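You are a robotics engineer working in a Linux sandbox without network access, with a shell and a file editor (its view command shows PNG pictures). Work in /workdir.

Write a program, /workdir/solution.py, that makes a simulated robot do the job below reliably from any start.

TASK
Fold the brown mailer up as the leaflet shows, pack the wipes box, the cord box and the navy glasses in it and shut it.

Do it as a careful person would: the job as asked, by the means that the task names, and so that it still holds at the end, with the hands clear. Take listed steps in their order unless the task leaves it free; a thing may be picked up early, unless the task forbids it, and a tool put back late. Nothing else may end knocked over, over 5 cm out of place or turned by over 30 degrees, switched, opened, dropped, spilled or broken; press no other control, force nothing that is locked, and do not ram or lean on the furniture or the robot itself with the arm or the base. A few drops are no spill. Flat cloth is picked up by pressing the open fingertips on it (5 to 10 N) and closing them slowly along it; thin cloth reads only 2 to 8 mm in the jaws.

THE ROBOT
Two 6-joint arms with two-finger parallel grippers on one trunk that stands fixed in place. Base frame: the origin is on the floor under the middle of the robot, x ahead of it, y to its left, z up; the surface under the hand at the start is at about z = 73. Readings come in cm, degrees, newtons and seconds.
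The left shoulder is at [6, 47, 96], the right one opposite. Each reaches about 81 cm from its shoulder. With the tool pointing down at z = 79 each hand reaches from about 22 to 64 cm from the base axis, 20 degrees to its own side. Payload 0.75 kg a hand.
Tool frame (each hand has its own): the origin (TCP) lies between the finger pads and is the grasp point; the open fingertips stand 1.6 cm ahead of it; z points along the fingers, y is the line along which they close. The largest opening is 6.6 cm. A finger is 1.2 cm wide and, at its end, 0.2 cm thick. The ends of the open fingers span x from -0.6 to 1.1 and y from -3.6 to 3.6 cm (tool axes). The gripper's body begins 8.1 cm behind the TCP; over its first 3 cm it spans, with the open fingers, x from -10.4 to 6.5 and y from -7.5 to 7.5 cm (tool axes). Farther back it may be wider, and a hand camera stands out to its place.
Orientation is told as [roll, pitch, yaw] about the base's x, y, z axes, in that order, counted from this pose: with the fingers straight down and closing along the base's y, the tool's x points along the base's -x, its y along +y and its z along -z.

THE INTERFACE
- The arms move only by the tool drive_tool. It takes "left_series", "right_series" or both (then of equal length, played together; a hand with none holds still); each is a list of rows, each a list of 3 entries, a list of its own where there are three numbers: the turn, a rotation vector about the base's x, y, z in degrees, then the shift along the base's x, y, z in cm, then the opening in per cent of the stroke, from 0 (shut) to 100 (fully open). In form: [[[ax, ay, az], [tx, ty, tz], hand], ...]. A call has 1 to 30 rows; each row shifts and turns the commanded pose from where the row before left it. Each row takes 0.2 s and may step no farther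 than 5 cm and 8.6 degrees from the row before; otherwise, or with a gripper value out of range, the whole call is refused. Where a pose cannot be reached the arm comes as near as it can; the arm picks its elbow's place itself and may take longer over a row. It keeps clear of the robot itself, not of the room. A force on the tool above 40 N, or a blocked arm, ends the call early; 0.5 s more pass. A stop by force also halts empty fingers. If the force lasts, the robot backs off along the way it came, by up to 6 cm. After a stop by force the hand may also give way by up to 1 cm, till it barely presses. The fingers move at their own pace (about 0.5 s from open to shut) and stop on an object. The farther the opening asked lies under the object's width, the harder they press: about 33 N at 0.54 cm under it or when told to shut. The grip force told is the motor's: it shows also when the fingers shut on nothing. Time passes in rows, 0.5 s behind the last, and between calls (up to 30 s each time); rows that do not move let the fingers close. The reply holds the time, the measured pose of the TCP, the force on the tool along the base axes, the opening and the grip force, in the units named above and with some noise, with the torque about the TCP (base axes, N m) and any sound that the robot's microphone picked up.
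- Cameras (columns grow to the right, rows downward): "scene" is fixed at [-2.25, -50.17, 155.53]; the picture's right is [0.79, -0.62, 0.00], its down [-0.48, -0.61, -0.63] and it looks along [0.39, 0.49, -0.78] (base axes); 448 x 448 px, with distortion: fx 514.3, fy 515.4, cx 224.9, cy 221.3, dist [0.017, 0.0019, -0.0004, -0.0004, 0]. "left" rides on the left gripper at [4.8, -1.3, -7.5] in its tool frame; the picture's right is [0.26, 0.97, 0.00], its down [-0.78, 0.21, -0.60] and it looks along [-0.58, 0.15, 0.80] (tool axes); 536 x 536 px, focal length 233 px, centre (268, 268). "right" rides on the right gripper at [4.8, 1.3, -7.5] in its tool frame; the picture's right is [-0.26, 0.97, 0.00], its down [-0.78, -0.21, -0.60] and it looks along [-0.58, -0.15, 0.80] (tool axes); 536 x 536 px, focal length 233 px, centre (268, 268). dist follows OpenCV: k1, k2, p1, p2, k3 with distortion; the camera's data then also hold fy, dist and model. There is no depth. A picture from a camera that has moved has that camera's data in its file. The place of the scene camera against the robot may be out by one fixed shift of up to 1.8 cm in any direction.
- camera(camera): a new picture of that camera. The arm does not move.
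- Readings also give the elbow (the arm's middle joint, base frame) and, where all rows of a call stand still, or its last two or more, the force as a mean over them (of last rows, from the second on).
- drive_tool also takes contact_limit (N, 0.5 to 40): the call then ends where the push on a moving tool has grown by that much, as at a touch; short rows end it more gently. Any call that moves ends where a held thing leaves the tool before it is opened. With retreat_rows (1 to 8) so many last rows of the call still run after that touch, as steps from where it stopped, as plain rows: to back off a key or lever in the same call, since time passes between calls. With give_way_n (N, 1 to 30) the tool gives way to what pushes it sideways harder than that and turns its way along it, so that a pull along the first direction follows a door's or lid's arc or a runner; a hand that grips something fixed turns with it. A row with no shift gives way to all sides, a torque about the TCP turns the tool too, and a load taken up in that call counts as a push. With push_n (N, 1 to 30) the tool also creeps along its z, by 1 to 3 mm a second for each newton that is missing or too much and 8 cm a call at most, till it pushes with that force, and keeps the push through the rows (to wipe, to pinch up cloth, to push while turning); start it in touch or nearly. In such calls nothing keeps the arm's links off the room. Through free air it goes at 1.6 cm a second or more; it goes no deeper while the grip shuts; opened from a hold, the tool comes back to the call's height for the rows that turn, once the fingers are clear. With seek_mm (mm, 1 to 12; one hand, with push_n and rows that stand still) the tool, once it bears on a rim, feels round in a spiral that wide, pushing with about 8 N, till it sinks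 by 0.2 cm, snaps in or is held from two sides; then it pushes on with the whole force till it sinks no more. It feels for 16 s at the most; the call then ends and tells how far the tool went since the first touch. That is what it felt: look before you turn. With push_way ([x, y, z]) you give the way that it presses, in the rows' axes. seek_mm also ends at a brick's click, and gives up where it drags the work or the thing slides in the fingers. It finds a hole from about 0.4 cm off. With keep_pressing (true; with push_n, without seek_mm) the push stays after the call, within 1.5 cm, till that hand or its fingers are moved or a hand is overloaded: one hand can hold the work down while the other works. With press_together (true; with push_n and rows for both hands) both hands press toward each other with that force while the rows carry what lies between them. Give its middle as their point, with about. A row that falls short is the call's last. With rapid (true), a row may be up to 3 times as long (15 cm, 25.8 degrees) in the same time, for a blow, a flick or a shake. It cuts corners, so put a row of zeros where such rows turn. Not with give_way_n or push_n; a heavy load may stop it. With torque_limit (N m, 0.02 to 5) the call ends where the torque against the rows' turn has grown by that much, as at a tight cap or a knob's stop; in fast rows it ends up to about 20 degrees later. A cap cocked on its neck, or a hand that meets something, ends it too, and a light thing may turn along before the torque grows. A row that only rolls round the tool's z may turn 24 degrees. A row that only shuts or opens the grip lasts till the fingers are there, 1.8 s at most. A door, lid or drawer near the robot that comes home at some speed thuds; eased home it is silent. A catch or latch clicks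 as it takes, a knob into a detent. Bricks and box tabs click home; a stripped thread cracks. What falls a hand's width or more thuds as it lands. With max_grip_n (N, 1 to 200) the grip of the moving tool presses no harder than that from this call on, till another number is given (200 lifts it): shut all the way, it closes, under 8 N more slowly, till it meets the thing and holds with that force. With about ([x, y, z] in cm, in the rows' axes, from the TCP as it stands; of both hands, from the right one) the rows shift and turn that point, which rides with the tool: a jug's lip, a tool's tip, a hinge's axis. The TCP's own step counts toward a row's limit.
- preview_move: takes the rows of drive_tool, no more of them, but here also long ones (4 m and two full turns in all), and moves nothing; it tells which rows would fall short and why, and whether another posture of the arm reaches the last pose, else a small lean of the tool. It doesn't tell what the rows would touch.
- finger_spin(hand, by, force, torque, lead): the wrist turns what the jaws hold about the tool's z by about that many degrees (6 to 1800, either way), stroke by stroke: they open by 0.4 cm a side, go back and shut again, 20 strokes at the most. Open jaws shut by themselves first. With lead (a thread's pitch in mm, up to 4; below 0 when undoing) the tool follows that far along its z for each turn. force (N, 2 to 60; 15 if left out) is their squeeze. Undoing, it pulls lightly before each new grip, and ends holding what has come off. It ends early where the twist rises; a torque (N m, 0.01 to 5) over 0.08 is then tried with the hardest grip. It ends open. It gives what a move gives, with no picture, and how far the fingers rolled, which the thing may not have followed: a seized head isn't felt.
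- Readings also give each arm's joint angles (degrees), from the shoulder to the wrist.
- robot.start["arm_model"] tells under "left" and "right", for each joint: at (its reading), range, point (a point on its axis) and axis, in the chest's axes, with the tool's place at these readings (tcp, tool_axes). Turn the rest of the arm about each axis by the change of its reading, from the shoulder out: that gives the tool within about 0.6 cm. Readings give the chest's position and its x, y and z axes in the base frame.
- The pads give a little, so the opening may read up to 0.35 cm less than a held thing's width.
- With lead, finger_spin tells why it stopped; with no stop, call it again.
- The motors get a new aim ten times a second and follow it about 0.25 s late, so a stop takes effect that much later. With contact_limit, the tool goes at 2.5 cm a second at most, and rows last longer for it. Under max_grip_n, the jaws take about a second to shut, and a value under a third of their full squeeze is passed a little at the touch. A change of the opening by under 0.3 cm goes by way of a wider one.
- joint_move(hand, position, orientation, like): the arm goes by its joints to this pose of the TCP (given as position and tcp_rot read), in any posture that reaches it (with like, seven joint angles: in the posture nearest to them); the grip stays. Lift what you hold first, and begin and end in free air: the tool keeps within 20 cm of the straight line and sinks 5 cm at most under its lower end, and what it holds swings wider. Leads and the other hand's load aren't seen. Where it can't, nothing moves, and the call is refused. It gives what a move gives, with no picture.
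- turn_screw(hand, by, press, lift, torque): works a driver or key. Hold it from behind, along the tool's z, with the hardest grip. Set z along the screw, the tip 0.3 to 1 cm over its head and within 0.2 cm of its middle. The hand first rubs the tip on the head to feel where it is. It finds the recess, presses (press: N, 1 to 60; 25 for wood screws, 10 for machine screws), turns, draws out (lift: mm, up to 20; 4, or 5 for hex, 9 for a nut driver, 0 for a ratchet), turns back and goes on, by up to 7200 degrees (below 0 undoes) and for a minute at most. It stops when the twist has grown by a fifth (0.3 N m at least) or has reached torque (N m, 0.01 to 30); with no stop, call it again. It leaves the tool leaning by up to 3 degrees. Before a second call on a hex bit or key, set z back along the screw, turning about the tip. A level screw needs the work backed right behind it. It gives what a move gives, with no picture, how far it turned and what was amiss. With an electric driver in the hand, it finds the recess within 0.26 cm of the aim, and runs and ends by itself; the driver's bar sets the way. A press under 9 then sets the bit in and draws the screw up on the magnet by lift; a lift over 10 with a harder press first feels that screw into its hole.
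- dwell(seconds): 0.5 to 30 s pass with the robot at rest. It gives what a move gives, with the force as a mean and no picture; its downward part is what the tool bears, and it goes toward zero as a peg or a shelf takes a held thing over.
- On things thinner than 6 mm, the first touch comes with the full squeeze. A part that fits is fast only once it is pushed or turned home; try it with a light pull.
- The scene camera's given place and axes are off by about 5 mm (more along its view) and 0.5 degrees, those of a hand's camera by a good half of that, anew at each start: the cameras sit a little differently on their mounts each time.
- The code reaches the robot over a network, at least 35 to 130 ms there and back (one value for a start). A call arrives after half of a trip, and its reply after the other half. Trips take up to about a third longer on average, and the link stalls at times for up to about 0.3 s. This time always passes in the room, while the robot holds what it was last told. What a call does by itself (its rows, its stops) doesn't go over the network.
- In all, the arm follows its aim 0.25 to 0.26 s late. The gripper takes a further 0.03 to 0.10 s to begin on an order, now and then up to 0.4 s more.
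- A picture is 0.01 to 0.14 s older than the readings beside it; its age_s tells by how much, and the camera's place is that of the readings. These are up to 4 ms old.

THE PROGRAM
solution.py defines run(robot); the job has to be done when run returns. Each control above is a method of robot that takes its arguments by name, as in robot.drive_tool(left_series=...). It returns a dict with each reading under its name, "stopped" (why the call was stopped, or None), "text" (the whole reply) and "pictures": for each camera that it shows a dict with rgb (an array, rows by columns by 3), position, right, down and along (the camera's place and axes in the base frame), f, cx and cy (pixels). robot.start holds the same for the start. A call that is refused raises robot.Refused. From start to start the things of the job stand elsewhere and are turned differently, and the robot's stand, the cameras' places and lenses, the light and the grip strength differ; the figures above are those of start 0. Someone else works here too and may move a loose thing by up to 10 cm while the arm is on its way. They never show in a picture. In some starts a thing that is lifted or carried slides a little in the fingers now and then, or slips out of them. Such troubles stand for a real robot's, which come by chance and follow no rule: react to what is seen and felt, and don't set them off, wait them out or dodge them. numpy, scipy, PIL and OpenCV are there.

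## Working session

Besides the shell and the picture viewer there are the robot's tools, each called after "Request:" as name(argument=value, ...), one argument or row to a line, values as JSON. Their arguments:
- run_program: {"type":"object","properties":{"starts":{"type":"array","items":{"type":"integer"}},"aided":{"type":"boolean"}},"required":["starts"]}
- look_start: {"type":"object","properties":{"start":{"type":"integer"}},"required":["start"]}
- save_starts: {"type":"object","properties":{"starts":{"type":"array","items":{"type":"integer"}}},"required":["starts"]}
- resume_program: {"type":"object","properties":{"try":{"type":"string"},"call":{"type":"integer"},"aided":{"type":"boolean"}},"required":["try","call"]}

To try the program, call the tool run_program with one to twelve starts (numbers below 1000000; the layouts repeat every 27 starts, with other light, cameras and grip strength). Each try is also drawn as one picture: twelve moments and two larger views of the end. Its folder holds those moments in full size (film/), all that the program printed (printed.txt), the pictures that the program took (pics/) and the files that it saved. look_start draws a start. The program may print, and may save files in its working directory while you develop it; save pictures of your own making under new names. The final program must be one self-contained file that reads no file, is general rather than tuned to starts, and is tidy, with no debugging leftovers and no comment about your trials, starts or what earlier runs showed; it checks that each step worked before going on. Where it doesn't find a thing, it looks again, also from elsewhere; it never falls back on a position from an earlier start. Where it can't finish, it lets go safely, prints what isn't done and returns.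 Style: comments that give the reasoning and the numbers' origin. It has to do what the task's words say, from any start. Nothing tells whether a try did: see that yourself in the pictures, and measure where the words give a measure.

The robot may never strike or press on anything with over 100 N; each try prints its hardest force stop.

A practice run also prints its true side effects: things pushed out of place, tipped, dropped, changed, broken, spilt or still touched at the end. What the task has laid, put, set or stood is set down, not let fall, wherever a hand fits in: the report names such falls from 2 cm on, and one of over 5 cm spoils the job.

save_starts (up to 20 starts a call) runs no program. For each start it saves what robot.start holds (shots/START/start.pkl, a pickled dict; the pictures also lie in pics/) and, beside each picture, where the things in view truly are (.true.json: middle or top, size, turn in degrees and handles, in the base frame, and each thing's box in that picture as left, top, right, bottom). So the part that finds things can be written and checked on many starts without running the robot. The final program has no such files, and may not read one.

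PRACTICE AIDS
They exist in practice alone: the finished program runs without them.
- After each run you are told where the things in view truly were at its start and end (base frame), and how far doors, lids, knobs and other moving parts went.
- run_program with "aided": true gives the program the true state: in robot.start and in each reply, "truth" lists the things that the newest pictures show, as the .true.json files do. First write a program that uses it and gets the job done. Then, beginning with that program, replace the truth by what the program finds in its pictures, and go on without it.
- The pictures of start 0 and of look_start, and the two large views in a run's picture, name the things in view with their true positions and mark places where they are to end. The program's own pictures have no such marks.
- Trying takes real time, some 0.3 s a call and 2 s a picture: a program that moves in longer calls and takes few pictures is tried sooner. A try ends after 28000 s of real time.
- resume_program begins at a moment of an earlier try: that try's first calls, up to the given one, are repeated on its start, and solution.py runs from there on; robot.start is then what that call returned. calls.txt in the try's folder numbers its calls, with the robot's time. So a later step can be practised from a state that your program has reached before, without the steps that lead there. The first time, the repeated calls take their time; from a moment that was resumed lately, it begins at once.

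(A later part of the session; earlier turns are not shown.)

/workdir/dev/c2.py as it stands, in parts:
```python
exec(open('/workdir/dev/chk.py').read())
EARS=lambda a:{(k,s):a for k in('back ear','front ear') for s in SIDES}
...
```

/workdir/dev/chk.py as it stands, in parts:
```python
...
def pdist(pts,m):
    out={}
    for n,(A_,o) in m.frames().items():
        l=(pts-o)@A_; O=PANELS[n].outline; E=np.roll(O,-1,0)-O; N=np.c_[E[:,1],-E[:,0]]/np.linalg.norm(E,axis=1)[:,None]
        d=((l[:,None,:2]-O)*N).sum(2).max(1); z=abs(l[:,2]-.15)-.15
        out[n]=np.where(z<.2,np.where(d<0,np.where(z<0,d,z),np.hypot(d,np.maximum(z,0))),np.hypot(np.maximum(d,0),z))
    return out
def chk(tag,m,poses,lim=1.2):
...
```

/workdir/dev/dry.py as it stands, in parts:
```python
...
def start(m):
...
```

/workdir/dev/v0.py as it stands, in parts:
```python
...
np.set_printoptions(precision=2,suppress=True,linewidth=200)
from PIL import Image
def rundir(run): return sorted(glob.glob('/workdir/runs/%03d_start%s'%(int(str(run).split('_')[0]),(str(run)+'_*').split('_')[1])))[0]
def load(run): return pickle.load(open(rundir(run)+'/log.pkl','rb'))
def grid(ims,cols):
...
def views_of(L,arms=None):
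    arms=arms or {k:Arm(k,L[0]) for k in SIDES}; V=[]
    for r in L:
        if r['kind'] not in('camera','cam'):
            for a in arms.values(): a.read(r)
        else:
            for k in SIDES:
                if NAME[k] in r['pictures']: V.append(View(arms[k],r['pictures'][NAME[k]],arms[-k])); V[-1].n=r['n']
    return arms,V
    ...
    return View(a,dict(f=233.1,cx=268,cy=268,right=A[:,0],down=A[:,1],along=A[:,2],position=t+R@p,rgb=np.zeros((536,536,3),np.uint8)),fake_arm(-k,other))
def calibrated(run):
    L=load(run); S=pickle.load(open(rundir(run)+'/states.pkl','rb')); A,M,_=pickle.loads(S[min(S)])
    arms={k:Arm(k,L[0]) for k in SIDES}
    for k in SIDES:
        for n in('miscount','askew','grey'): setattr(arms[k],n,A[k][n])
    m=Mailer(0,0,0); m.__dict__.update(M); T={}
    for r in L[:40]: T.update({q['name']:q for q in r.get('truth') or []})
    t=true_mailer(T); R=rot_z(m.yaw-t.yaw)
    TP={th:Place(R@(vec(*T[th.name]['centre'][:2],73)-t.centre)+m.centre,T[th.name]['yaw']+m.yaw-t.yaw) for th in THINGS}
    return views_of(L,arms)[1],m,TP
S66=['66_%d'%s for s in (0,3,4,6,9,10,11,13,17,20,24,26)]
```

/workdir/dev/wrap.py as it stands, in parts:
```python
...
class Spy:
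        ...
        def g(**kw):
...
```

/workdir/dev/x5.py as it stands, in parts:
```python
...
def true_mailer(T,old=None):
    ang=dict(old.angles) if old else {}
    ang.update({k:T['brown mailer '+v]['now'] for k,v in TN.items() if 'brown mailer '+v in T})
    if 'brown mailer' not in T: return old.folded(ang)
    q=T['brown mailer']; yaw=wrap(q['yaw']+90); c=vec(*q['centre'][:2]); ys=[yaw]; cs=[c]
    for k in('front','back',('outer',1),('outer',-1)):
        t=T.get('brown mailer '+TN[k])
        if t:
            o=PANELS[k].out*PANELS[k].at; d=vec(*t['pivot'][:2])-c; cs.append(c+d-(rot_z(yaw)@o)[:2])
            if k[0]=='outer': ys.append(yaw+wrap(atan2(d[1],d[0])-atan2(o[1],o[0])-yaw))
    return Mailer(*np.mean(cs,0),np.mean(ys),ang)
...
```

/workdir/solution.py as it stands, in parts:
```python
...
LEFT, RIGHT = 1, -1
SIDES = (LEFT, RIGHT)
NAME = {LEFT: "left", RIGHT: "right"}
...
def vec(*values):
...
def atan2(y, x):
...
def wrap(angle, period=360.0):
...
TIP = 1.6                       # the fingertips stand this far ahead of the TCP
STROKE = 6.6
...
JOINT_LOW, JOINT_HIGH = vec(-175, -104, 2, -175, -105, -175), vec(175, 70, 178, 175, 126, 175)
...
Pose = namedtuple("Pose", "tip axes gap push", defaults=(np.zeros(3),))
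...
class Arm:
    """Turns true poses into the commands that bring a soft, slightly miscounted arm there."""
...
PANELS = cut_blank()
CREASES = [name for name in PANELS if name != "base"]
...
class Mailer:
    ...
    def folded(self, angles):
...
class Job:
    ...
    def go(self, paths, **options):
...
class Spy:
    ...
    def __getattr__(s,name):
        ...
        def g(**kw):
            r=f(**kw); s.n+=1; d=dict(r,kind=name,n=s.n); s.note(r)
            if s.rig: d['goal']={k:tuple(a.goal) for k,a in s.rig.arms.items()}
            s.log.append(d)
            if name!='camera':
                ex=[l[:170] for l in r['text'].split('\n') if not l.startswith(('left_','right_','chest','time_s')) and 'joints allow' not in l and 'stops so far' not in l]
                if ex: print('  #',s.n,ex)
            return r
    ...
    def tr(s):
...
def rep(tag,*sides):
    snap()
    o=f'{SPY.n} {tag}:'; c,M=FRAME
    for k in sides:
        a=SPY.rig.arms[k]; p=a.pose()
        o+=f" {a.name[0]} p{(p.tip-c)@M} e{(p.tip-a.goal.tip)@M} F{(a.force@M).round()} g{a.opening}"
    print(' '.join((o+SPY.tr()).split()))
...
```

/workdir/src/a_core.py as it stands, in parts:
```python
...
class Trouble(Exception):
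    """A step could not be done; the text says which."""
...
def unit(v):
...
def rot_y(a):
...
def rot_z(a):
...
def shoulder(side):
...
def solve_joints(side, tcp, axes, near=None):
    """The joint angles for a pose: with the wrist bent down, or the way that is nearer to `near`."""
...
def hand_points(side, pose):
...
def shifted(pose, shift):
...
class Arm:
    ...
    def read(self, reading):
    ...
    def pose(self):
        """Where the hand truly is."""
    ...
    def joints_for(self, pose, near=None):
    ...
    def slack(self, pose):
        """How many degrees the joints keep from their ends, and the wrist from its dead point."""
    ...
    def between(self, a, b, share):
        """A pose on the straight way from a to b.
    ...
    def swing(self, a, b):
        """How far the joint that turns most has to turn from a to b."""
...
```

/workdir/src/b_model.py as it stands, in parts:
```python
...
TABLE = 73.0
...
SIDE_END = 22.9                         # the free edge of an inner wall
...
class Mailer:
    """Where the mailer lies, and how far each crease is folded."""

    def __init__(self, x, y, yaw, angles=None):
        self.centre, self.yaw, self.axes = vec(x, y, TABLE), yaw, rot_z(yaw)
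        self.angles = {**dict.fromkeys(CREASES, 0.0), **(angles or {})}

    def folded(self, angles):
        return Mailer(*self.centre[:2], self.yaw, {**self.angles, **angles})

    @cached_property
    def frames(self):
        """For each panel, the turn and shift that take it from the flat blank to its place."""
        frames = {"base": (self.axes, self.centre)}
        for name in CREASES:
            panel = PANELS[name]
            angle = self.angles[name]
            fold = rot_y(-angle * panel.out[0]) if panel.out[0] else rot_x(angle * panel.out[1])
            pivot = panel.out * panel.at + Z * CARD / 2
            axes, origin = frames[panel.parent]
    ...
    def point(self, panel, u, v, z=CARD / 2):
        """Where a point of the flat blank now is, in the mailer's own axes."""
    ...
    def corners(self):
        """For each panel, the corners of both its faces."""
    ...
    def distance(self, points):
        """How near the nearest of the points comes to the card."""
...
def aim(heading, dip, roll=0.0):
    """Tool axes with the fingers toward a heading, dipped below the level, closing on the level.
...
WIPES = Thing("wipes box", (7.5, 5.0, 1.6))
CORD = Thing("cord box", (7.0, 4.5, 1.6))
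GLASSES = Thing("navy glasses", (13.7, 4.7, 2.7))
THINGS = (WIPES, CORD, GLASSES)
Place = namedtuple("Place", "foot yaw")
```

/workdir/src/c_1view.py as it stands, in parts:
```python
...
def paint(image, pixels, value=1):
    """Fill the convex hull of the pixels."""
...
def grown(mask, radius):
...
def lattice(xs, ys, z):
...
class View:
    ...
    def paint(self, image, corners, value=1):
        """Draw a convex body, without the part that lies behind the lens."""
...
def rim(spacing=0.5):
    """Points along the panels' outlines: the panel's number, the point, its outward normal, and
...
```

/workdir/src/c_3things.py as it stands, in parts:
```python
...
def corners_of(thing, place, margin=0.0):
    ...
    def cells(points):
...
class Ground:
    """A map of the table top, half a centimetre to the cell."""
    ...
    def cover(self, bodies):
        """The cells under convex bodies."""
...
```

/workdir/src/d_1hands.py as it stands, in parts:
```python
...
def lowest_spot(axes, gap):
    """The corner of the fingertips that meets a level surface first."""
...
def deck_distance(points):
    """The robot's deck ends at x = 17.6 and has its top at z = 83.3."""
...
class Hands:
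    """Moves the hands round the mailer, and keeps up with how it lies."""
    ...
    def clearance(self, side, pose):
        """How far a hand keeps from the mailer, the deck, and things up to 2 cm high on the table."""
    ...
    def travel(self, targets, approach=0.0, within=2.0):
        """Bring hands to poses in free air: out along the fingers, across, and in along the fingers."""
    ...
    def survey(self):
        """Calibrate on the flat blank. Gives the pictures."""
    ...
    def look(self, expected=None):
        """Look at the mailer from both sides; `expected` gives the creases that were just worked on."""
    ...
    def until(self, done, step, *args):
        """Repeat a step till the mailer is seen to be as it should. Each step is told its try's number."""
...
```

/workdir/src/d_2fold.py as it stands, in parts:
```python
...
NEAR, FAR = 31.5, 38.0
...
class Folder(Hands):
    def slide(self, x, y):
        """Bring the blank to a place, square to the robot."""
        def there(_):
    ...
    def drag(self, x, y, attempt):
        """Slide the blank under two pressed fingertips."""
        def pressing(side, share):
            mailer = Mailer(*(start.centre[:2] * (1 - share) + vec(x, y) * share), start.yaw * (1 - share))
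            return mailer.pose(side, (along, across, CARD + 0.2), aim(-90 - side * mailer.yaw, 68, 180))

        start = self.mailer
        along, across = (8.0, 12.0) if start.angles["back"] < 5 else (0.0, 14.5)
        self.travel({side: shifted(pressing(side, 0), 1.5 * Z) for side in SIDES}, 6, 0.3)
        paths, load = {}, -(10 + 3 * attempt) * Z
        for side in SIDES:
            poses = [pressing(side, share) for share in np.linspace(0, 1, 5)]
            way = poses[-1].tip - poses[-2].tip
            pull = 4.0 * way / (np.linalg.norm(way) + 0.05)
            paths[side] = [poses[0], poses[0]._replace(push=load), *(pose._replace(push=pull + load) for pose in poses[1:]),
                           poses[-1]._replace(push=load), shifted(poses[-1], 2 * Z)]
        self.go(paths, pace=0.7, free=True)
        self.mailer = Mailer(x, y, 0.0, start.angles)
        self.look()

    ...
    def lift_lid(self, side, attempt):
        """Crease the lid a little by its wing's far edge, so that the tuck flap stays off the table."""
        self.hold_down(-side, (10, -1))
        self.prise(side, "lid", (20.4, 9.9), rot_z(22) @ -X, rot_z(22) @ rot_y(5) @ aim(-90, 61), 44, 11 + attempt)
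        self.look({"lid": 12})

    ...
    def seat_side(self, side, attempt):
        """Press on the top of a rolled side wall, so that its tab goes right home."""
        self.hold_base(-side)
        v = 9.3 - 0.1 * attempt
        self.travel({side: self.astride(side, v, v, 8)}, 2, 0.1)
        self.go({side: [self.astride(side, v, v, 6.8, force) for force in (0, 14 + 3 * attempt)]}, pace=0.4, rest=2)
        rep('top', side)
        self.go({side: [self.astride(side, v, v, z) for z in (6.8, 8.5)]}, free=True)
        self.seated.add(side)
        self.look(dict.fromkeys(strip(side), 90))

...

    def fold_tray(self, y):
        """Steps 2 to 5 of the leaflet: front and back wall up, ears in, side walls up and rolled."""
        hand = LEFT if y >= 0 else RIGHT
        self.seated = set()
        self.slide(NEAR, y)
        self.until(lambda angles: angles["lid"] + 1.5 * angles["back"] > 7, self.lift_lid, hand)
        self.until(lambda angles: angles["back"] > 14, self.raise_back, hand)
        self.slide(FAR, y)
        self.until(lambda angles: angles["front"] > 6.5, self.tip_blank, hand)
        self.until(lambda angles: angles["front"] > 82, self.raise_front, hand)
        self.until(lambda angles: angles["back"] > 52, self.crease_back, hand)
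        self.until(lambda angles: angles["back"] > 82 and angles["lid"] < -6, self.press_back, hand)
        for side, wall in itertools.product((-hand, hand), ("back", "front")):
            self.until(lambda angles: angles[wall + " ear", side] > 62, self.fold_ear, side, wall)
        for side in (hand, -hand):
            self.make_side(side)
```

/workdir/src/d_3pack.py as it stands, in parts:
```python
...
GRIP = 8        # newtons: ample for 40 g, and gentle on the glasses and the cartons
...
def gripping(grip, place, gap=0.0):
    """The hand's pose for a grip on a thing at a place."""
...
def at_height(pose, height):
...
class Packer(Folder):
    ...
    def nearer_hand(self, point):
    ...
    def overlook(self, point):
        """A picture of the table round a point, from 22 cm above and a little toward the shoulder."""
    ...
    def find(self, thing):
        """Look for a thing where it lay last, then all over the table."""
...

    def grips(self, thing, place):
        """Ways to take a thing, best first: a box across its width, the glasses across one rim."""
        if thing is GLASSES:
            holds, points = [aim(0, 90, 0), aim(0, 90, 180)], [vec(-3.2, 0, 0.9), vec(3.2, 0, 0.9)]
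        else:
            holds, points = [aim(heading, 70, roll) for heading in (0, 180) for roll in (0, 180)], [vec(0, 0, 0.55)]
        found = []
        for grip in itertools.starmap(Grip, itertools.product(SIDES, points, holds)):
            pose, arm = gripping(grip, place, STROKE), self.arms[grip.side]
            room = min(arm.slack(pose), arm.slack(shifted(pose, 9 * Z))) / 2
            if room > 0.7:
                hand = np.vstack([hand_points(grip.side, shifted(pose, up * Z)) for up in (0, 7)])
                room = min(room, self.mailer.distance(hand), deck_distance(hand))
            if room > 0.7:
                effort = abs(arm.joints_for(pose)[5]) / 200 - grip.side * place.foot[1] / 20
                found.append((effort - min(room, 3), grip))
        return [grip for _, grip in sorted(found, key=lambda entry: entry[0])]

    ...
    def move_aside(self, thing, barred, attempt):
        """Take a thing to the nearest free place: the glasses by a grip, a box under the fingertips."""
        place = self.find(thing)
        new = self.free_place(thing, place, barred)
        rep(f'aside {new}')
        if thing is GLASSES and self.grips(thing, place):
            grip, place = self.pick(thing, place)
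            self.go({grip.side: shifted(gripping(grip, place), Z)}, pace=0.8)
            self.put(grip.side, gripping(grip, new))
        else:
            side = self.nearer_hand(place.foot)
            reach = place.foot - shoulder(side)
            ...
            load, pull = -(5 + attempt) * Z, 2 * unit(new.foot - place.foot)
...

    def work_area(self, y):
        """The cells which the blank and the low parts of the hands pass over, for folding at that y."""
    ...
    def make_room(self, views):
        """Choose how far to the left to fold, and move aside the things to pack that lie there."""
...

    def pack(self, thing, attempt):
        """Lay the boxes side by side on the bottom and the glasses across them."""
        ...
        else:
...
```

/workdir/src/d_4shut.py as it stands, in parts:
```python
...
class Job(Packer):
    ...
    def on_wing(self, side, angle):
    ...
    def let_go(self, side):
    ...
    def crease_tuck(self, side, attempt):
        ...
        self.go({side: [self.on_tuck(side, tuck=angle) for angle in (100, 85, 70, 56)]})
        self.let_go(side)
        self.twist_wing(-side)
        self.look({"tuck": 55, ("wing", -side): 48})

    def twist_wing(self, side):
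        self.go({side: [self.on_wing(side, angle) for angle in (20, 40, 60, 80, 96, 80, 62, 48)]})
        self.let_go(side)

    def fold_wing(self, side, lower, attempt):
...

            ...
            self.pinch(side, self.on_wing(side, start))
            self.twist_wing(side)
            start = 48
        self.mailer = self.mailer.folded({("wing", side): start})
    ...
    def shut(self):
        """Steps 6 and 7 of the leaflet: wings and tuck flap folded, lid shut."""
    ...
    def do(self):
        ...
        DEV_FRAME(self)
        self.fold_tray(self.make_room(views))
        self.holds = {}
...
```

```bash
cd /workdir; df -h . | tail -1; du -sh runs; ls runs/066_start0/pics | head -5; head -5 runs/066_start0/calls.txt | cut -c1-150
python3 - <<'P'
p='/workdir/src/d_4shut.py'; s=open(p).read()
s=s.replace('''        self.let_go(side)
        self.twist_wing(-side)
        self.look({"tuck": 55, ("wing", -side): 48})

    def twist_wing(self, side):
        self.go({side: [self.on_wing(side, angle) for angle in (20, 40, 60, 80, 96, 80, 62, 48)]})
        self.let_go(side)
''','''        self.let_go(side)
        self.let_go(-side)
        self.look({"tuck": 55})
''').replace('''            self.twist_wing(side)
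''','''            self.go({side: [self.on_wing(side, angle) for angle in (*np.linspace(start, 96, 6), 80, 62, 48)]})
            self.let_go(side)
''')
open(p,'w').write(s)
p='/workdir/dev/chk.py'; s=open(p).read().replace('frames()','frames'); open(p,'w').write(s)
P
cat > dev/dry2.py <<'P'
# whole job with a perfect robot. python3 dev/dry2.py y0 [verbose steps]
exec(open('/workdir/dev/chk.py').read())
exec(''.join(open(f).read() for f in sorted(glob.glob('/workdir/src/[cd]_*.py'))))
import time,re
Y0=float(sys.argv[1]); VERB=sys.argv[2:]; TAG=['']; LO={}; ROWS=[0]
class FakeRig:
    def __init__(s,robot):
        s.arms={}; s.carrying=False; s.clicks=0
        for k in SIDES:
            a=s.arms[k]=Arm.__new__(Arm); a.side=k; a.name=NAME[k]; a.miscount=np.zeros(6); a.force=np.zeros(3); a.opening=4.5
            a.pose=lambda a=a:a.goal; a.goal=Mailer(0,0,0).pose(k,(36,27,17),aim(0,80),STROKE)
    def move(s,paths,pace=3,turn_pace=7,rest=0,**kw):
        paths={k:[p] if isinstance(p,Pose) else p for k,p in paths.items()}; ROWS[0]+=3+rest
        for i in range(max(map(len,paths.values()))):
            n=1
            for k,p in paths.items():
                a=s.arms[k]; g=p[min(i,len(p)-1)]; c=int(max(np.linalg.norm(g.tip-a.goal.tip)/pace,a.swing(a.goal,g)/turn_pace))+1; n=max(n,c)
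                for sh in np.linspace(0,1,min(c,6)+1)[1:]:
                    j=a.joints_for(a.between(a.goal,g,sh)); t=np.r_[j-JOINT_LOW,JOINT_HIGH-j,j[2]-14,j[4]-14]
                    if t.min()<LO.get(TAG[0],(2,))[0]: LO[TAG[0]]=(round(t.min()),NAME[k][0]+'123456123456ew'[t.argmin()],str(((g.tip-job.mailer.centre)).round()))
                a.goal=g
            ROWS[0]+=n
            if any(v in TAG[0] for v in VERB):
                import io,contextlib
                b=io.StringIO()
                with contextlib.redirect_stdout(b): chk(str((s.arms[next(iter(paths))].goal.tip-job.mailer.centre).round(1)),job.mailer,{k:a.goal for k,a in s.arms.items()})
                l=b.getvalue(); bad=[m[0] for m in re.finditer(r'[\w+-]+/[a-z ]+=(-?[\d.]+)',l) if float(m[1])<(.5 if not m[0].startswith('fin') else -0.2)]+[m[0] for m in re.finditer(r'hands ([\d.]+) \S+',l) if float(m[1])<2]
                if bad: print('   ',l.split(':')[0],*bad)
        return True
    def place(s,paths,within=0,**kw): ROWS[0]+=4*(within<.5); return s.move(paths,**kw)
Rig=FakeRig
def rep(t,*a):
    if t.startswith('=='): TAG[0]=re.sub(r'Thing\(name=|, size.*?\)\)','',t[3:])[:28]
    if any(v in TAG[0] for v in VERB): print('--',t[:40])
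def DEV_ROUTE(l):
    if l['least']>3: print('route',TAG[0],NAME[l['side']],round(l['least'],1),[i for i,w in enumerate(l['ways']) if w is l['best']],(l['start'].tip-job.mailer.centre).round(),(l['end'].tip-job.mailer.centre).round(),'clear',round(job.clearance(l['side'],l['start']),1),round(job.clearance(l['side'],l['end']),1))
DEV_THING=lambda *a:0
track=lambda v,m,*b,**k:m
spot_thing=lambda v,t:(1,job.places[t])
Job.view=lambda s,k:None
job=Job(None); job.mailer=Mailer(28,-13,33); t0=time.time()
job.places={WIPES:Place(vec(54,-24,73),100),CORD:Place(vec(54,26,73),20),GLASSES:Place(vec(34,-33,73),10)}
job.fold_tray(Y0); job.holds={}; job.look()
for thing in THINGS: job.until(lambda _: thing not in job.places, job.pack, thing)
job.shut()
for k,v in LO.items(): print('slack',k,*v)
print('sim s',ROWS[0]*.2,'cpu',time.time()-t0)
P
python3 dev/dry2.py 0
```

```text
/dev/vda        252G  2.7G   79G   4% /
1.2G	runs
000_left.json
000_left.png
000_right.json
000_right.png
000_scene.json
1 2.2 s drive_tool
2 2.3 s camera
3 2.5 s camera
4 4.9 s drive_tool
5 5.0 s camera
slack lift_lid(1,) 0 -9 lw [15.  8.  6.]
sim s 805.4000000000001 cpu 2.2319741249084473
```

```bash
cd /workdir; for y in -6 -3 3 7; do echo y $y; python3 dev/dry2.py $y; done; python3 dev/dry2.py 0 lift_lid press_back raise_front drag | head -50; python3 - <<'P'
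exec(open('/workdir/dev/chk.py').read())
for xc,y0 in((31.5,0),(31.5,7),(34,1)):
  for dip in(55,61,66):
    axes=rot_z(22)@rot_y(5)@aim(-90,dip); o=[]
    for lift in(0,22,44):
        fold, half = (Mailer(0, 0, 0, {'lid': lift * share}) for share in (1, 0.5))
        p=Mailer(xc,y0,0).pose(1, fold.point('lid',20.4,9.9,0), half.frames['lid'][0] @ axes, STROKE,(0,0,0), (.55, STROKE / 2, 0))
        o.append(solve_joints(1,p.tip-p.axes[:,2]*TIP,p.axes)[1:5].round())
    print(xc,y0,dip,*o)
P
```

```text
y -6
slack lift_lid(-1,) 0 -6 rw [15. -8.  6.]
slack raise_front(-1,) 0 1 rw [ 3. -5.  3.]
slack fold_ear(1, 'back') 0 0 rw [ 0. -3.  0.]
slack fold_ear(-1, 'back') 0 0 rw [ 0. -3.  0.]
slack lift_side(1,) 0 0 rw [ 0. -3.  0.]
slack seat_side(1,) 0 0 rw [ 0. -3.  0.]
sim s 808.8000000000001 cpu 2.2502472400665283
y -3
slack lift_lid(-1,) 0 -8 rw [15. -8.  6.]
sim s 806.6 cpu 2.170030117034912
y 3
slack lift_lid(1,) 0 -8 lw [15.  8.  6.]
sim s 803.0 cpu 2.1701672077178955
y 7
slack lift_lid(1,) 0 -5 lw [15.  8.  6.]
slack raise_front(1,) 0 0 lw [3. 5. 3.]
slack fold_ear(-1, 'back') 0 0 lw [0. 3. 0.]
slack fold_ear(1, 'back') 0 0 lw [0. 3. 0.]
slack lift_side(-1,) 0 0 lw [0. 3. 0.]
slack seat_side(-1,) 0 0 lw [0. 3. 0.]
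sim s 805.2 cpu 2.180826425552368
-- == drag(31.5, 0.0) 0
-- == lift_lid(1,) 0
-- held
-- touch
-- up
-- == drag(38.0, 0.0) 0
-- == raise_front(1,) 0
-- 50
-- 163
-- == press_back(1,) 0
    [9.7 7.6 4.9] fin-1/wing=-1.7
    [7.7 7.6 5.3] fin+1/lid=-0.3 fin-1/back ear=-0.3 rail/wing=-0.1 fin-1/wing=-2.3
    [4.6 6.8 5.6] rail/wing=-1.5 fin+1/wing=-1.6
    [2.8 5.5 5.1] rail/lid=-1.8 rail/tuck=0.0 rail/wing=-2.2 wrist/wing=0.4 fin+1/wing=-2.3
    [1.6 5.5 4.3] rail/lid=-3.2 rail/tuck=-0.9 rail/wing=-2.3 wrist/wing=0.0 fin+1/wing=-1.1
    [1.2 5.5 3.9] rail/lid=-3.7 rail/tuck=-0.6 rail/wing=-1.7 wrist/wing=-0.3
-- 141
    [-9.9 -6.3 9.4] fin-1/back=-1.3 fin+1/back=-2.0 fin-1/lid=-0.9
-- 162
-- lid off
    [7.9 7.5 5.4] rail/wing=0.3 fin-1/wing=-1.8
slack lift_lid(1,) 0 -9 lw [15.  8.  6.]
sim s 805.4000000000001 cpu 19.649505376815796
31.5 0 55 [ 48.  86. -52.  29.] [ 41.  96. -67.  17.] [  35.  106. -127.   10.]
31.5 0 61 [ 49.  81. -37.  33.] [ 41.  92. -38.  20.] [ 35. 102. -52.   5.]
31.5 0 66 [ 50.  76. -27.  39.] [ 42.  88. -22.  25.] [35. 99. -4. 10.]
31.5 7 55 [ 43.  96. -60.  30.] [ 36. 106. -81.  20.] [  30.  116. -127.   17.]
31.5 7 61 [ 43.  92. -44.  32.] [ 36. 103. -55.  20.] [  29.  113. -104.    9.]
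31.5 7 66 [ 44.  88. -33.  36.] [ 36.  99. -34.  22.] [ 29. 111. -46.   7.]
34 1 55 [ 50.  81. -49.  32.] [ 43.  92. -61.  20.] [  37.  103. -110.   11.]
34 1 61 [ 51.  76. -35.  37.] [ 43.  87. -37.  23.] [ 36.  99. -50.   8.]
34 1 66 [ 53.  70. -26.  42.] [ 44.  83. -23.  28.] [ 37.  96. -12.  12.]
```

```bash
cd /workdir; sed -i 's/aim(-90, 61), 44/aim(-90, 68), 44/' src/d_2fold.py; mkdir -p dev/old; mv dev/wrap.py dev/x5.py dev/old/
cat > dev/tr.py <<'P'
TN={'front':'front wall','back':'back wall','lid':'lid','tuck':'tuck flap'}
for s_ in SIDES: TN.update({(k,s_):NAME[s_]+' '+v for k,v in{'back ear':'back ear','front ear':'front ear','outer':'outer wall','top':'wall top','inner':'inner wall','wing':'lid wing'}.items()})
def true_mailer(T,old=None):
    ang=dict(old.angles) if old else {}
    ang.update({k:T['brown mailer '+v]['now'] for k,v in TN.items() if 'brown mailer '+v in T})
    if 'brown mailer' not in T: return old.folded(ang)
    q=T['brown mailer']; yaw=wrap(q['yaw']+90); c=vec(*q['centre'][:2]); ys=[yaw]; cs=[c]
    for k in('front','back',('outer',1),('outer',-1)):
        t=T.get('brown mailer '+TN[k])
        if t:
            o=PANELS[k].out*PANELS[k].at; d=vec(*t['pivot'][:2])-c; cs.append(c+d-(rot_z(yaw)@o)[:2])
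            if k[0]=='outer': ys.append(yaw+wrap(atan2(d[1],d[0])-atan2(o[1],o[0])-yaw))
    return Mailer(*np.mean(cs,0),np.mean(ys),ang)
SHORT={n:n[0] if isinstance(n,str) else ''.join(w[0] for w in n[0].split())+NAME[n[1]][0].upper() for n in CREASES}
def show(m,old=None): return f'M({m.centre[0]:.1f},{m.centre[1]:.1f},{m.yaw:.1f}) '+' '.join(f"{SHORT[n]}={a:.0f}" for n,a in m.angles.items() if abs(a-(old.angles[n] if old else 0))>1.5)
P
cat > dev/wrap.py <<'P'

# ================= dev only =================
import pickle, base64, zlib, traceback, time
np.set_printoptions(precision=2,suppress=True,linewidth=200)
class Spy:
    def __init__(s,robot,n0=0):
        s.r=robot; s.start=robot.start; s.Refused=robot.Refused; s.n=n0; s.log=[]; s.seen={}; s.true=None; s.shown=None; s.note(robot.start,'start'); s.job=None; s.states={}
        s.lines=[]; s.looks=[]; s.frame=None; s.t=0; s.steps=[]
    def note(s,r,kind):
        s.cur={q['name']:q for q in r.get('truth') or []}; s.seen.update(s.cur)
        if 'brown mailer' in s.cur or s.true: s.true=true_mailer(s.cur,s.true)
        d=dict(r,kind=kind,n=s.n); d['pictures']={k:{**p,'rgb':None} for k,p in (r.get('pictures') or {}).items()}; s.log.append(d); return d
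    def __getattr__(s,name):
        f=getattr(s.r,name)
        def g(**kw):
            r=f(**kw); s.n+=1; d=s.note(r,name); s.t=r.get('time_s',s.t)
            if s.job: d['goal']={k:tuple(a.goal) for k,a in s.job.arms.items()}
            if name!='camera':
                ex=[l[:170] for l in r['text'].split('\n') if not l.startswith(('left_','right_','chest','time_s')) and 'joints allow' not in l and 'stops so far' not in l]
                if ex: s.lines.append(f'  # {s.n} {ex}')
            return r
        return g
    def mine(s,c,yaw):
        t,m=s.frame; return rot_z(m[2]-t[2])@(vec(*c[:2],73)-vec(*t[:2],73))+vec(*m[:2],73),yaw+m[2]-t[2]
    def truth(s):
        if not s.true or not s.frame: return None
        c,y=s.mine(s.true.centre,s.true.yaw); return Mailer(*c[:2],y,s.true.angles)
    def save(s):
        pickle.dump(s.log,open('log.pkl','wb')); pickle.dump(s.states,open('states.pkl','wb')); pickle.dump((s.frame,s.looks),open('looks.pkl','wb')); open('rep.txt','w').write('\n'.join(s.lines)+'\n')
SPY=None
def flat(m): return m and (*m.centre[:2],m.yaw,dict(m.angles))
def snap():
    j=SPY.job
    SPY.states[SPY.n]=zlib.compress(pickle.dumps(({k:{**a.__dict__,'goal':tuple(a.goal)} for k,a in j.arms.items()},flat(j.mailer),flat(SPY.true),SPY.frame,j.ground and j.ground.__dict__,
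        {t.name:tuple(p) for t,p in j.places.items()},{k:v for k,v in j.__dict__.items() if k not in('rig','arms','mailer','ground','places')})))
def restore(j):
    if 'STATE' not in globals(): return False
    A,M,T,SPY.frame,G,P,O=pickle.loads(zlib.decompress(base64.b64decode(STATE)))
    for k in A: j.arms[k].__dict__.update(A[k]); j.arms[k].goal=Pose(*j.arms[k].goal)
    j.mailer=Mailer(*M); j.__dict__.update(O); j.places={t:Place(*P[t.name]) for t in THINGS if t.name in P}
    if T: SPY.true=true_mailer(SPY.cur,Mailer(*T))
    if G: j.ground=Ground.__new__(Ground); j.ground.__dict__.update(G)
    return True
def rep(tag,*sides):
    tag=re.sub(r"Thing\(name=|, size.*?\)\)|, array\(\[\[(.|\n)*\]\].*\)(?=\))|np.float64|array",'',tag)
    m=SPY.job.mailer or Mailer(0,0,0); c,M=m.centre,m.axes; o=f'{SPY.n} {tag}:'
    if tag[:2] in('==','!!'): o=f'{SPY.n} {tag} t{SPY.t:.0f}'; SPY.steps.append(tag)
    snap()
    for k in sides:
        a=SPY.job.arms[k]; p=a.pose()
        o+=f" {a.name[0]} p{((p.tip-c)@M).round(1)} e{((p.tip-a.goal.tip)@M).round(1)} F{(a.force@M).round().astype(int)} g{a.opening}"
    t=SPY.truth()
    if t:
        tilt=SPY.seen['brown mailer']['tilt']; s=SPY.shown; x=show(t,s)
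        if s and np.linalg.norm(s.centre-t.centre)<.15 and abs(s.yaw-t.yaw)<.8: x=x[x.index(')')+1:]; t=Mailer(*s.centre[:2],s.yaw,t.angles)
        o+=' | '+x+(f' tilt{tilt}' if tilt else '')
        SPY.shown=t.folded({n:a for n,a in s.angles.items() if abs(a-t.angles[n])<=1.5}) if s else t
    SPY.lines.append(' '.join(o.split()).replace('[ ','['))
def DEV(l): SPY.lines.append(f"cal {len(l['traces'])} {len(l['agreeing'])}")
def DEV_FRAME(job):
    if SPY.true: SPY.frame=flat(SPY.true)[:3],flat(job.mailer)[:3]
    rep('calibrated')
def DEV_ROUTE(l):
    if l['least']>5: SPY.lines.append(f"  route risk {l['least']:.0f} {NAME[l['side']]}")
def DEV_THING(thing,place):
    o=f'{thing.name} at {place.foot[:2]} {place.yaw:.0f}'
    if thing.name in SPY.seen and SPY.frame:
        q=SPY.seen[thing.name]; c,y=SPY.mine(q['centre'],q['yaw']); o+=f' err {(place.foot-c)[:2]} {wrap(place.yaw-y,180):.0f}'
    SPY.lines.append(f'  {SPY.n} {o}')
_view=Hands.view
def view(self,side):
    v=_view(self,side); v.n=SPY.n; return v
Hands.view=view
_track=globals().get('track'); CHEAT=False
def track(views,expected,before,*a,**k):
    t=SPY.truth(); t0=time.time(); m=t if CHEAT else _track(views,expected,before,*a,**k)
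    SPY.looks.append(dict(n=SPY.n,views=[v.n for v in views],expected=flat(expected),before=flat(before),true=flat(t),found=flat(m),step=SPY.steps[-1:],a=a,k=k,tilt=SPY.seen.get('brown mailer',{}).get('tilt')))
    if CHEAT or not m: rep('look')
    elif t: rep(f'look {time.time()-t0:.0f}s err({(m.centre-t.centre)[0]:.1f},{(m.centre-t.centre)[1]:.1f},{m.yaw-t.yaw:.0f}) '+' '.join(f'{SHORT[n]}{m.angles[n]-t.angles[n]:+.0f}' for n in CREASES if abs(m.angles[n]-t.angles[n])>4))
    else: rep('look '+show(m,before))
    return m
def run(robot):
    global SPY
    SPY=Spy(robot,globals().get('N0',0)); job=SPY.job=Job(SPY); t0=time.time(); end='END'
    try: main(job,restore(job))
    except Trouble as e: end='ABORT '+str(e)
    except Exception: end='CRASH '+traceback.format_exc()[-600:]
    rep(end); SPY.save()
    print(end,f'{SPY.t:.0f}s real {time.time()-t0:.0f}s;',' '.join(x[3:] for x in SPY.steps if not x.endswith(' 0'))[:400])
P
cat > mk <<'P'
#!/bin/bash
# mk eNN [RUN_START CALL]
cat src/[a-y]_*.py dev/tr.py dev/wrap.py dev/$1.py > solution.py
if [ -n "$2" ]; then python3 - "$2" "$3" >> solution.py <<'Q'
import sys,pickle,glob,base64,zlib
r=(sys.argv[1]+'_*').split('_'); n=int(sys.argv[2])
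S=pickle.load(open(glob.glob('runs/%03d_start%s/states.pkl'%(int(r[0]),r[1]))[0],'rb'))
print(f'N0={n}\nSTATE={base64.b64encode(S[n])!r}' if n in S else f'N0={n}')
if n not in S: print('NO STATE',sorted(S),file=sys.stderr)
Q
fi
python3 -c "compile(open('solution.py').read(),'s','exec')"
P
cat > dev/e50.py <<'P'
CHEAT=True
def main(job,resumed):
    job.do()
P
cat > dev/e51.py <<'P'
CHEAT=True
def main(job,resumed):
    self=job
    views = self.survey()
    DEV_FRAME(self)
    y=self.make_room(views); hand = LEFT if y >= 0 else RIGHT
    self.slide(NEAR, y)
    self.until(lambda angles: angles["lid"] + 1.5 * angles["back"] > 7, self.lift_lid, hand)
    self.until(lambda angles: angles["back"] > 14, self.raise_back, hand)
P
# offline test of make_room on the survey pictures of run 66
cat > dev/t7.py <<'P'
import sys,glob,pickle
sys.argv=['',0]
src=open('/workdir/dev/dry2.py').read(); exec(src[:src.index('spot_thing=lambda')])
exec(open('/workdir/dev/tr.py').read())
v0=open('/workdir/dev/v0.py').read(); exec(v0[v0.index('from PIL'):v0.index('_s=open')]); exec(v0[v0.index('LOC={}'):])
def rep(t,*a): print('  ',re.sub(r"Thing\(name=|, size.*?\)\)|, array\(\[\[(.|\n)*\]\].*\)(?=\))|np.float64|array",'',t)[:70],end='')
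ims=[]
for r in S66:
    V,m,TP=calibrated(r); job=Job(None); job.mailer=m; print('\n',r,end='')
    job.overlook=lambda p:V[16 if p[1]>0 else 17]
    job.find=lambda t:job.places.setdefault(t,TP[t]); job.view=lambda k:None
    _st=spot_thing; spot_thing=lambda v,t,f=_st:f(v,t) if v else (1,job.places[t])
    t0=time.time()
    try: y=job.make_room(V[:16])
    except Trouble as e: print(e); y=0
    spot_thing=_st; print(f' {time.time()-t0:.1f}s',end='')
    g=job.ground; im=np.zeros(g.table.shape+(3,),np.uint8); im[g.table]=90; im[job.work_area(y)]+=np.uint8((60,50,0)); im[g.clutter]=(255,0,0)
    im[g.cover([corners_of(*i) for i in TP.items()])]=(0,120,255); im[g.cover([corners_of(*i) for i in job.places.items()])]=(0,255,0); ims.append(im[::-1,::-1])
save(cv2.resize(grid(ims,4),None,fx=1.4,fy=1.4,interpolation=0))
P
python3 dev/t7.py
```

```text
 66_0   spot 0 cost 2.0   == move_aside('cord box') 0   !! there is no room for the cord box   == move_aside('cord box') 1   !! there is no room for the cord box   == move_aside('cord box') 2   !! there is no room for the cord box   == move_aside('cord box') 3   !! there is no room for the cord boxcould not move aside
 1.3s
 66_3   spot -3 cost 1.4   == move_aside('cord box') 0   !! there is no room for the cord box   == move_aside('cord box') 1   !! there is no room for the cord box   == move_aside('cord box') 2   !! there is no room for the cord box   == move_aside('cord box') 3   !! there is no room for the cord boxcould not move aside
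 0.9s
 66_4   spot 0 cost 1.0   == move_aside('navy glasses') 0   aside Place(foot=([ 36.8, -40.2,  73. ]), yaw=6)   grip   set 0.6s
 66_6   spot 0 cost 2.0   == move_aside('cord box') 0   aside Place(foot=([59.4, 27.2, 73. ]), yaw=110)   == move_aside('navy glasses') 0   !! there is no room for the navy glasses   == move_aside('navy glasses') 1   !! there is no room for the navy glasses   == move_aside('navy glasses') 2   !! there is no room for the navy glasses   == move_aside('navy glasses') 3   !! there is no room for the navy glassescould not move aside
 2.2s
 66_9   spot 0 cost 1.0   == move_aside('navy glasses') 0   !! there is no room for the navy glasses   == move_aside('navy glasses') 1   !! there is no room for the navy glasses   == move_aside('navy glasses') 2   !! there is no room for the navy glasses   == move_aside('navy glasses') 3   !! there is no room for the navy glassescould not move aside
 1.0s
 66_10   spot 0 cost 3.0   == move_aside('wipes box') 0   aside Place(foot=([ 58.4, -16.2,  73. ]), yaw=154)   == move_aside('cord box') 0   !! there is no room for the cord box   == move_aside('cord box') 1   !! there is no room for the cord box   == move_aside('cord box') 2   !! there is no room for the cord box   == move_aside('cord box') 3   !! there is no room for the cord boxcould not move aside
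 1.2s
 66_11   spot 0 cost 0.0 0.6s
 66_13   spot 0 cost 1.0   == move_aside('cord box') 0   aside Place(foot=([64., 21., 73.]), yaw=146) 1.2s
 66_17   spot 7 cost 1.9   == move_aside('cord box') 0   aside Place(foot=([65.2, 26.2, 73. ]), yaw=20) 0.8s
 66_20   spot 0 cost 2.0   == move_aside('cord box') 0   aside Place(foot=([49.6, 32.6, 73. ]), yaw=38)   == move_aside('navy glasses') 0   !! there is no room for the navy glassesroute  right 3.8 [0] [  3. -31.  17.] [ 22. -11.  14.] clear 14.1 11.3
route  right 4.4 [0] [ 22. -11.  14.] [ 12. -15.  21.] clear 11.3 18.7
   == move_aside('navy glasses') 1   !! there is no room for the navy glassesroute  right 4.4 [0] [ 12. -15.  21.] [ 22. -11.  14.] clear 18.7 11.3
route  right 4.4 [0] [ 22. -11.  14.] [ 12. -15.  21.] clear 11.3 18.7
   == move_aside('navy glasses') 2   !! there is no room for the navy glassesroute  right 4.4 [0] [ 12. -15.  21.] [ 22. -11.  14.] clear 18.7 11.3
route  right 4.4 [0] [ 22. -11.  14.] [ 12. -15.  21.] clear 11.3 18.7
   == move_aside('navy glasses') 3   !! there is no room for the navy glassesroute  right 4.4 [0] [ 12. -15.  21.] [ 22. -11.  14.] clear 18.7 11.3
route  right 4.4 [0] [ 22. -11.  14.] [ 12. -15.  21.] clear 11.3 18.7
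could not move aside
 2.1s
 66_24   spot 0 cost 3.1   == move_aside('wipes box') 0   aside Place(foot=([ 55.6, -19.6,  73. ]), yaw=148)   == move_aside('cord box') 0   aside Place(foot=([44. , 34.4, 73. ]), yaw=152)   == move_aside('navy glasses') 0   !! there is no room for the navy glasses   == move_aside('navy glasses') 1   !! there is no room for the navy glasses   == move_aside('navy glasses') 2   !! there is no room for the navy glasses   == move_aside('navy glasses') 3   !! there is no room for the navy glassescould not move aside
 1.3s
 66_26   spot 0 cost 1.0   == move_aside('cord box') 0   !! there is no room for the cord box   == move_aside('cord box') 1   !! there is no room for the cord box   == move_aside('cord box') 2   !! there is no room for the cord box   == move_aside('cord box') 3   !! there is no room for the cord boxcould not move aside
 0.7s
```

View /workdir/out/a.png

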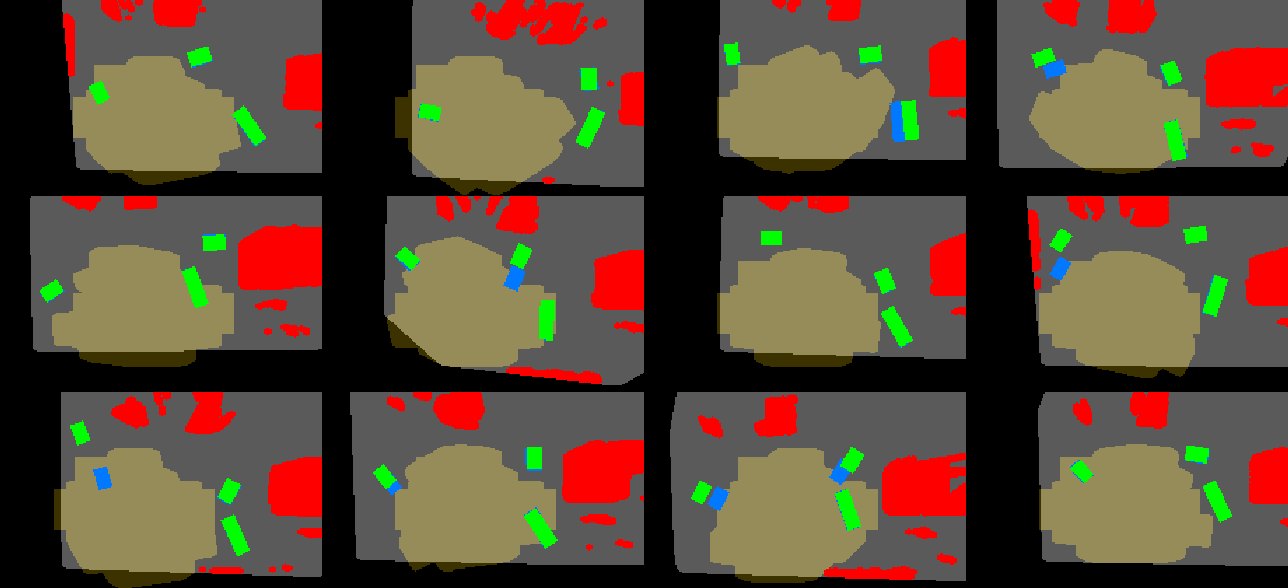

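```bash
cd /workdir; python3 - <<'P'
p='/workdir/src/d_3pack.py'; s=open(p).read()
a=s.index('    def grips('); b=s.index('    def pack(')
s=s[:a]+'''    def ease(self, grip, place):
        """How much room the joints and the hand have in a grip on a thing at a place; under 0.7 is too little."""
        pose, arm = gripping(grip, place, STROKE), self.arms[grip.side]
        room = min(arm.slack(pose), arm.slack(shifted(pose, 9 * Z))) / 2
        if room < 0.7:
            return room
        hand = np.vstack([hand_points(grip.side, shifted(pose, up * Z)) for up in (0, 7)])
        return min(room, self.mailer.distance(hand), deck_distance(hand), 3)

    def best_grip(self, thing, place):
        """How to take a thing, if it can be: a box across its width, the glasses across one rim."""
        if thing is GLASSES:
            holds, points = [aim(0, 90, 0), aim(0, 90, 180)], [vec(-3.2, 0, 0.9), vec(3.2, 0, 0.9)]
        else:
            holds, points = [aim(heading, 70, roll) for heading in (0, 180) for roll in (0, 180)], [vec(0, 0, 0.55)]

        def merit(grip):
            roll = self.arms[grip.side].joints_for(gripping(grip, place))[5]
            return self.ease(grip, place) - abs(roll) / 200 + grip.side * place.foot[1] / 20

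        grips = itertools.starmap(Grip, itertools.product(SIDES, points, holds))
        return max((grip for grip in grips if self.ease(grip, place) > 0.7), key=merit, default=None)

    def pick(self, thing, place, grip):
        """Grip a thing. Gives its place."""
        side, pose = grip.side, gripping(grip, place, STROKE)
        self.travel({side: shifted(pose, 7 * Z)}, 0, 0.3)
        place = spot_thing(self.view(side), thing)[1] or place
        DEV_THING(thing, place)
        place = place._replace(yaw=self.places[thing].yaw + wrap(place.yaw - self.places[thing].yaw, 180))
        pose = gripping(grip, place, STROKE)
        self.place({side: at_height(pose, thing.size[2] + 1.2)})
        self.view(side)
        self.place({side: pose}, pace=1.0, within=0.25)
        self.go({side: pose._replace(gap=0.0)}, rest=5, max_grip_n=GRIP)
        rep('grip', side)
        if abs(self.arms[side].opening - thing.size[1] + 0.2) > 0.6:
            raise Trouble(f"the {thing.name} was missed")
        self.rig.carrying = True
        return place

    def put(self, side, pose):
        """Lower what the hand holds till it rests, and open the fingers a little."""
        self.go({side: [shifted(pose, Z), pose._replace(push=-2 * Z)]}, pace=0.8)
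        rep('set', side)
        self.rig.carrying = False
        self.go({side: pose._replace(gap=self.arms[side].opening + 1.0)}, rest=2, max_grip_n=200)

    def free_place(self, thing, places, barred):
        """The nearest place outside the barred cells where a thing has room and can be gripped, if there is one."""
        ground, place = self.ground, places[thing]
        grip = self.best_grip(thing, place)
        others = ground.cover([corners_of(other, there, 1.0) for other, there in places.items() if other is not thing])
        taken = ground.clutter | ~ground.table | others | ground.cover(self.mailer.corners())
        # What can be gripped is carried over the blank and the other things; anything else has to slide.
        in_way = (ground.clutter if grip else taken) & ~ground.cover([corners_of(thing, place, 0.5)])
        options = []
        for spin in range(-60, 61, 15) if grip else [0]:
            feet = ground.room_for(corners_of(thing, Place(0, place.yaw + spin), 1.2), taken | barred)
            options += [(np.linalg.norm(foot - place.foot) + abs(spin) / 15, Place(foot, place.yaw + spin)) for foot in feet]
        for _, new in sorted(options, key=lambda option: option[0])[:400]:
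            hold = grip or self.best_grip(thing, new)
            way = np.vstack([corners_of(thing, place), corners_of(thing, new)])
            if hold and self.ease(hold, new) > 2.5 and not (ground.cover([way]) & in_way).any():
                return new
        return None

    def move_aside(self, thing, barred, attempt):
        """Take a thing to the nearest free place. A box that is too far off to grip slides under the fingertips."""
        place = self.find(thing)
        grip, new = self.best_grip(thing, place), self.free_place(thing, self.places, barred)
        if not new:
            raise Trouble(f"there is no room for the {thing.name}")
        rep(f'aside {new}')
        if grip:
            place = self.pick(thing, place, grip)
            self.go({grip.side: [shifted(gripping(grip, there), 3.5 * Z) for there in (place, new)]}, pace=1.5)
            self.put(grip.side, gripping(grip, new))
        else:
            side = self.nearer_hand(place.foot)
            reach = place.foot - shoulder(side)
            axes = aim(atan2(reach[1], reach[0]), np.interp(np.hypot(*reach[:2]), (52, 70), (70, 42)))
            first, last = (Pose(there.foot + thing.size[2] * Z - axes @ lowest_spot(axes, 0), axes, 2.4) for there in (place, new))
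            load, pull = -(5 + attempt) * Z, 2 * unit(new.foot - place.foot)
            self.travel({side: shifted(first, Z)}, 4, 0.3)
            self.go({side: [first, first._replace(push=load), last._replace(push=load + pull), last._replace(push=load),
                            shifted(last, 2 * Z)]}, pace=0.7, free=True)
        self.places[thing] = new
        self.find(thing)

    def work_area(self, y, hand):
        """The cells which the blank and the low parts of the hands pass over, for folding at that y."""
        def patch(x, us, vs):
            return np.array([(x + u, y + v) for u in us for v in vs])

        stages = [self.mailer.toward(NEAR, y, share).corners() for share in np.linspace(0, 1, 4)]
        swept = [np.vstack(panel) for panel in zip(*stages)] + [patch(NEAR, (0, FAR - NEAR + 5.5), (-SIDE_END, SIDE_END))]
        # Fingers get under the side strips' ends, and a camera passes low beside the tuck flap.
        return grown(self.ground.cover(swept), 1) | self.ground.cover(
            [patch(FAR, (-4.5, 2), (-27.3, 27.3)), patch(NEAR, (18.5, 24), (0, 20 * hand))])

    def make_room(self, views):
        """Choose how far to the left to fold and which hand lifts the lid, and move aside what is to be packed
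        if it lies there."""
        def in_way(thing, area):
            return (self.ground.cover([corners_of(thing, self.places[thing])]) & area).sum() > 2

        def cost(plan):
            area = self.work_area(*plan)
            under = self.ground.cover([np.array([(FAR + u, plan[0] + v) for u in (-4, 2) for v in (-25, 25)])])
            return (abs(plan[0] - plan[1]) / 8 + sum(in_way(thing, area) for thing in THINGS)
                    + (area & grown(self.ground.clutter, 2)).sum() / 30 + (under & ~self.ground.table).sum() / 8)

        def can_clear(area):
            places = dict(self.places)
            for thing in THINGS:
                if in_way(thing, area):
                    places[thing] = self.free_place(thing, places, area)
                    if not places[thing]:
                        return False
            return True

        views = views + [self.overlook(vec(40, 26 * side, TABLE)) for side in SIDES]
        for thing in THINGS:
            seen = next((place for view in views[::-1] if (place := spot_thing(view, thing)[1])), None)
            self.places[thing] = seen or self.find(thing)
        self.ground = Ground(views, self.mailer, self.places)
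        # Both arms can do all steps while the mailer is within 7 cm of the middle.
        plans = sorted(((y * hand, hand) for y in range(-2, 8) for hand in SIDES), key=cost)
        plan = next((plan for plan in plans if can_clear(self.work_area(*plan))), plans[0])
        area = self.work_area(*plan)
        rep(f'spot {plan} cost {cost(plan):.1f}')
        for thing in THINGS:
            self.until(lambda _: not in_way(thing, area), self.move_aside, thing, area)
        return plan

'''+s[b:]
s=s.replace('''        place = self.find(thing)
        if not self.grips(thing, place):
            self.move_aside(thing, False, attempt)
            place = self.places[thing]
        grip, place = self.pick(thing, place)
''','''        place = self.find(thing)
        grip = self.best_grip(thing, place)
        if not grip:
            return self.move_aside(thing, False, attempt)
        self.pick(thing, place, grip)
''')
open(p,'w').write(s)
p='/workdir/src/b_model.py'; s=open(p).read()
s=s.replace('''    @cached_property
    def frames''','''    def toward(self, x, y, share):
        """The mailer a share of the way to lying square at a place."""
        return Mailer(*(self.centre[:2] * (1 - share) + vec(x, y) * share), self.yaw * (1 - share), self.angles)

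    @cached_property
    def frames''')
open(p,'w').write(s)
p='/workdir/src/d_2fold.py'; s=open(p).read()
s=s.replace('''Mailer(*(start.centre[:2] * (1 - share) + vec(x, y) * share), start.yaw * (1 - share))''','start.toward(x, y, share)').replace('Mailer(x, y, 0.0, start.angles)','start.toward(x, y, 1)')
s=s.replace('def fold_tray(self, y):','def fold_tray(self, y, hand):').replace('''        hand = LEFT if y >= 0 else RIGHT
        self.seated''','''        self.seated''').replace('''        self.slide(FAR, y)
''','''        self.slide(FAR, y)
        hand = LEFT if y >= 0 else RIGHT
''')
open(p,'w').write(s)
p='/workdir/src/d_4shut.py'; s=open(p).read().replace('fold_tray(self.make_room','fold_tray(*self.make_room'); open(p,'w').write(s)
p='/workdir/src/c_3things.py'; s=open(p).read()
s+='''
    def room_for(self, corners, taken):
        """The points, a centimetre apart, at which a body keeps off the taken cells."""
        stencil = np.zeros((41, 41), np.uint8)
        paint(stencil, corners[:, 1::-1] / self.CELL + 20)
        free = cv2.dilate(taken.astype(np.uint8), stencil, borderValue=1) == 0
        return lattice(self.XS, self.YS, TABLE)[::2, ::2][free[::2, ::2]]
'''
open(p,'w').write(s)
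P
sed -i 's/job.fold_tray(Y0)/job.fold_tray(Y0,1 if Y0>=-2 else -1)/' dev/dry2.py; sed -i 's/job.work_area(y)/job.work_area(*y)/; s/; y=0$/; y=0,1/' dev/t7.py; sed -i 's/y=self.make_room(views); hand = LEFT if y >= 0 else RIGHT/y,hand=self.make_room(views)/' dev/e51.py; python3 dev/t7.py | cut -c1-250;  python3 dev/dry2.py -2
```

```text
 66_0   spot (1, 1) cost 1.0   == move_aside('cord box') 0   aside Place(foot=([60., 19., 73.]), yaw=88)   grip   set 1.1s
 66_3   spot (-3, -1) cost 1.2   == move_aside('cord box') 0   aside Place(foot=([49., 17., 73.]), yaw=78)   grip   set 0.6s
 66_4   spot (1, 1) cost 0.0 0.5s
 66_6   spot (-1, 1) cost 1.2   == move_aside('navy glasses') 0   aside Place(foot=([ 61., -25.,  73.]), yaw=14)   grip   set 1.9s
 66_9   spot (1, 1) cost 1.0   == move_aside('navy glasses') 0   aside Place(foot=([ 52., -19.,  73.]), yaw=50)   grip   set 0.8s
 66_10   spot (5, 1) cost 2.1   == move_aside('cord box') 0   aside Place(foot=([60., 27., 73.]), yaw=93)   grip   set 1.1s
 66_11   spot (1, 1) cost 0.0 0.7s
 66_13   spot (-1, -1) cost 0.0 1.2s
 66_17   spot (4, 1) cost 1.4   == move_aside('cord box') 0   aside Place(foot=([49., 28., 73.]), yaw=20)   grip   set 0.9s
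 66_20   spot (1, 1) cost 1.0   == move_aside('navy glasses') 0   aside Place(foot=([ 27., -32.,  73.]), yaw=34)   grip   set 1.2s
 66_24   spot (3, 1) cost 2.3   == move_aside('cord box') 0   aside Place(foot=([46., 30., 73.]), yaw=152)   grip   set   == move_aside('navy glasses') 0   aside Place(foot=([ 49., -26.,  73.]), yaw=5)   grip   set 1.2s
 66_26   spot (1, 1) cost 1.0   == move_aside('cord box') 0   aside Place(foot=([61., 14., 73.]), yaw=-1)   grip   set 0.6s
slack lift_lid(1,) 0 2 lw [15.  8.  6.]
sim s 807.2 cpu 2.2033305168151855
```

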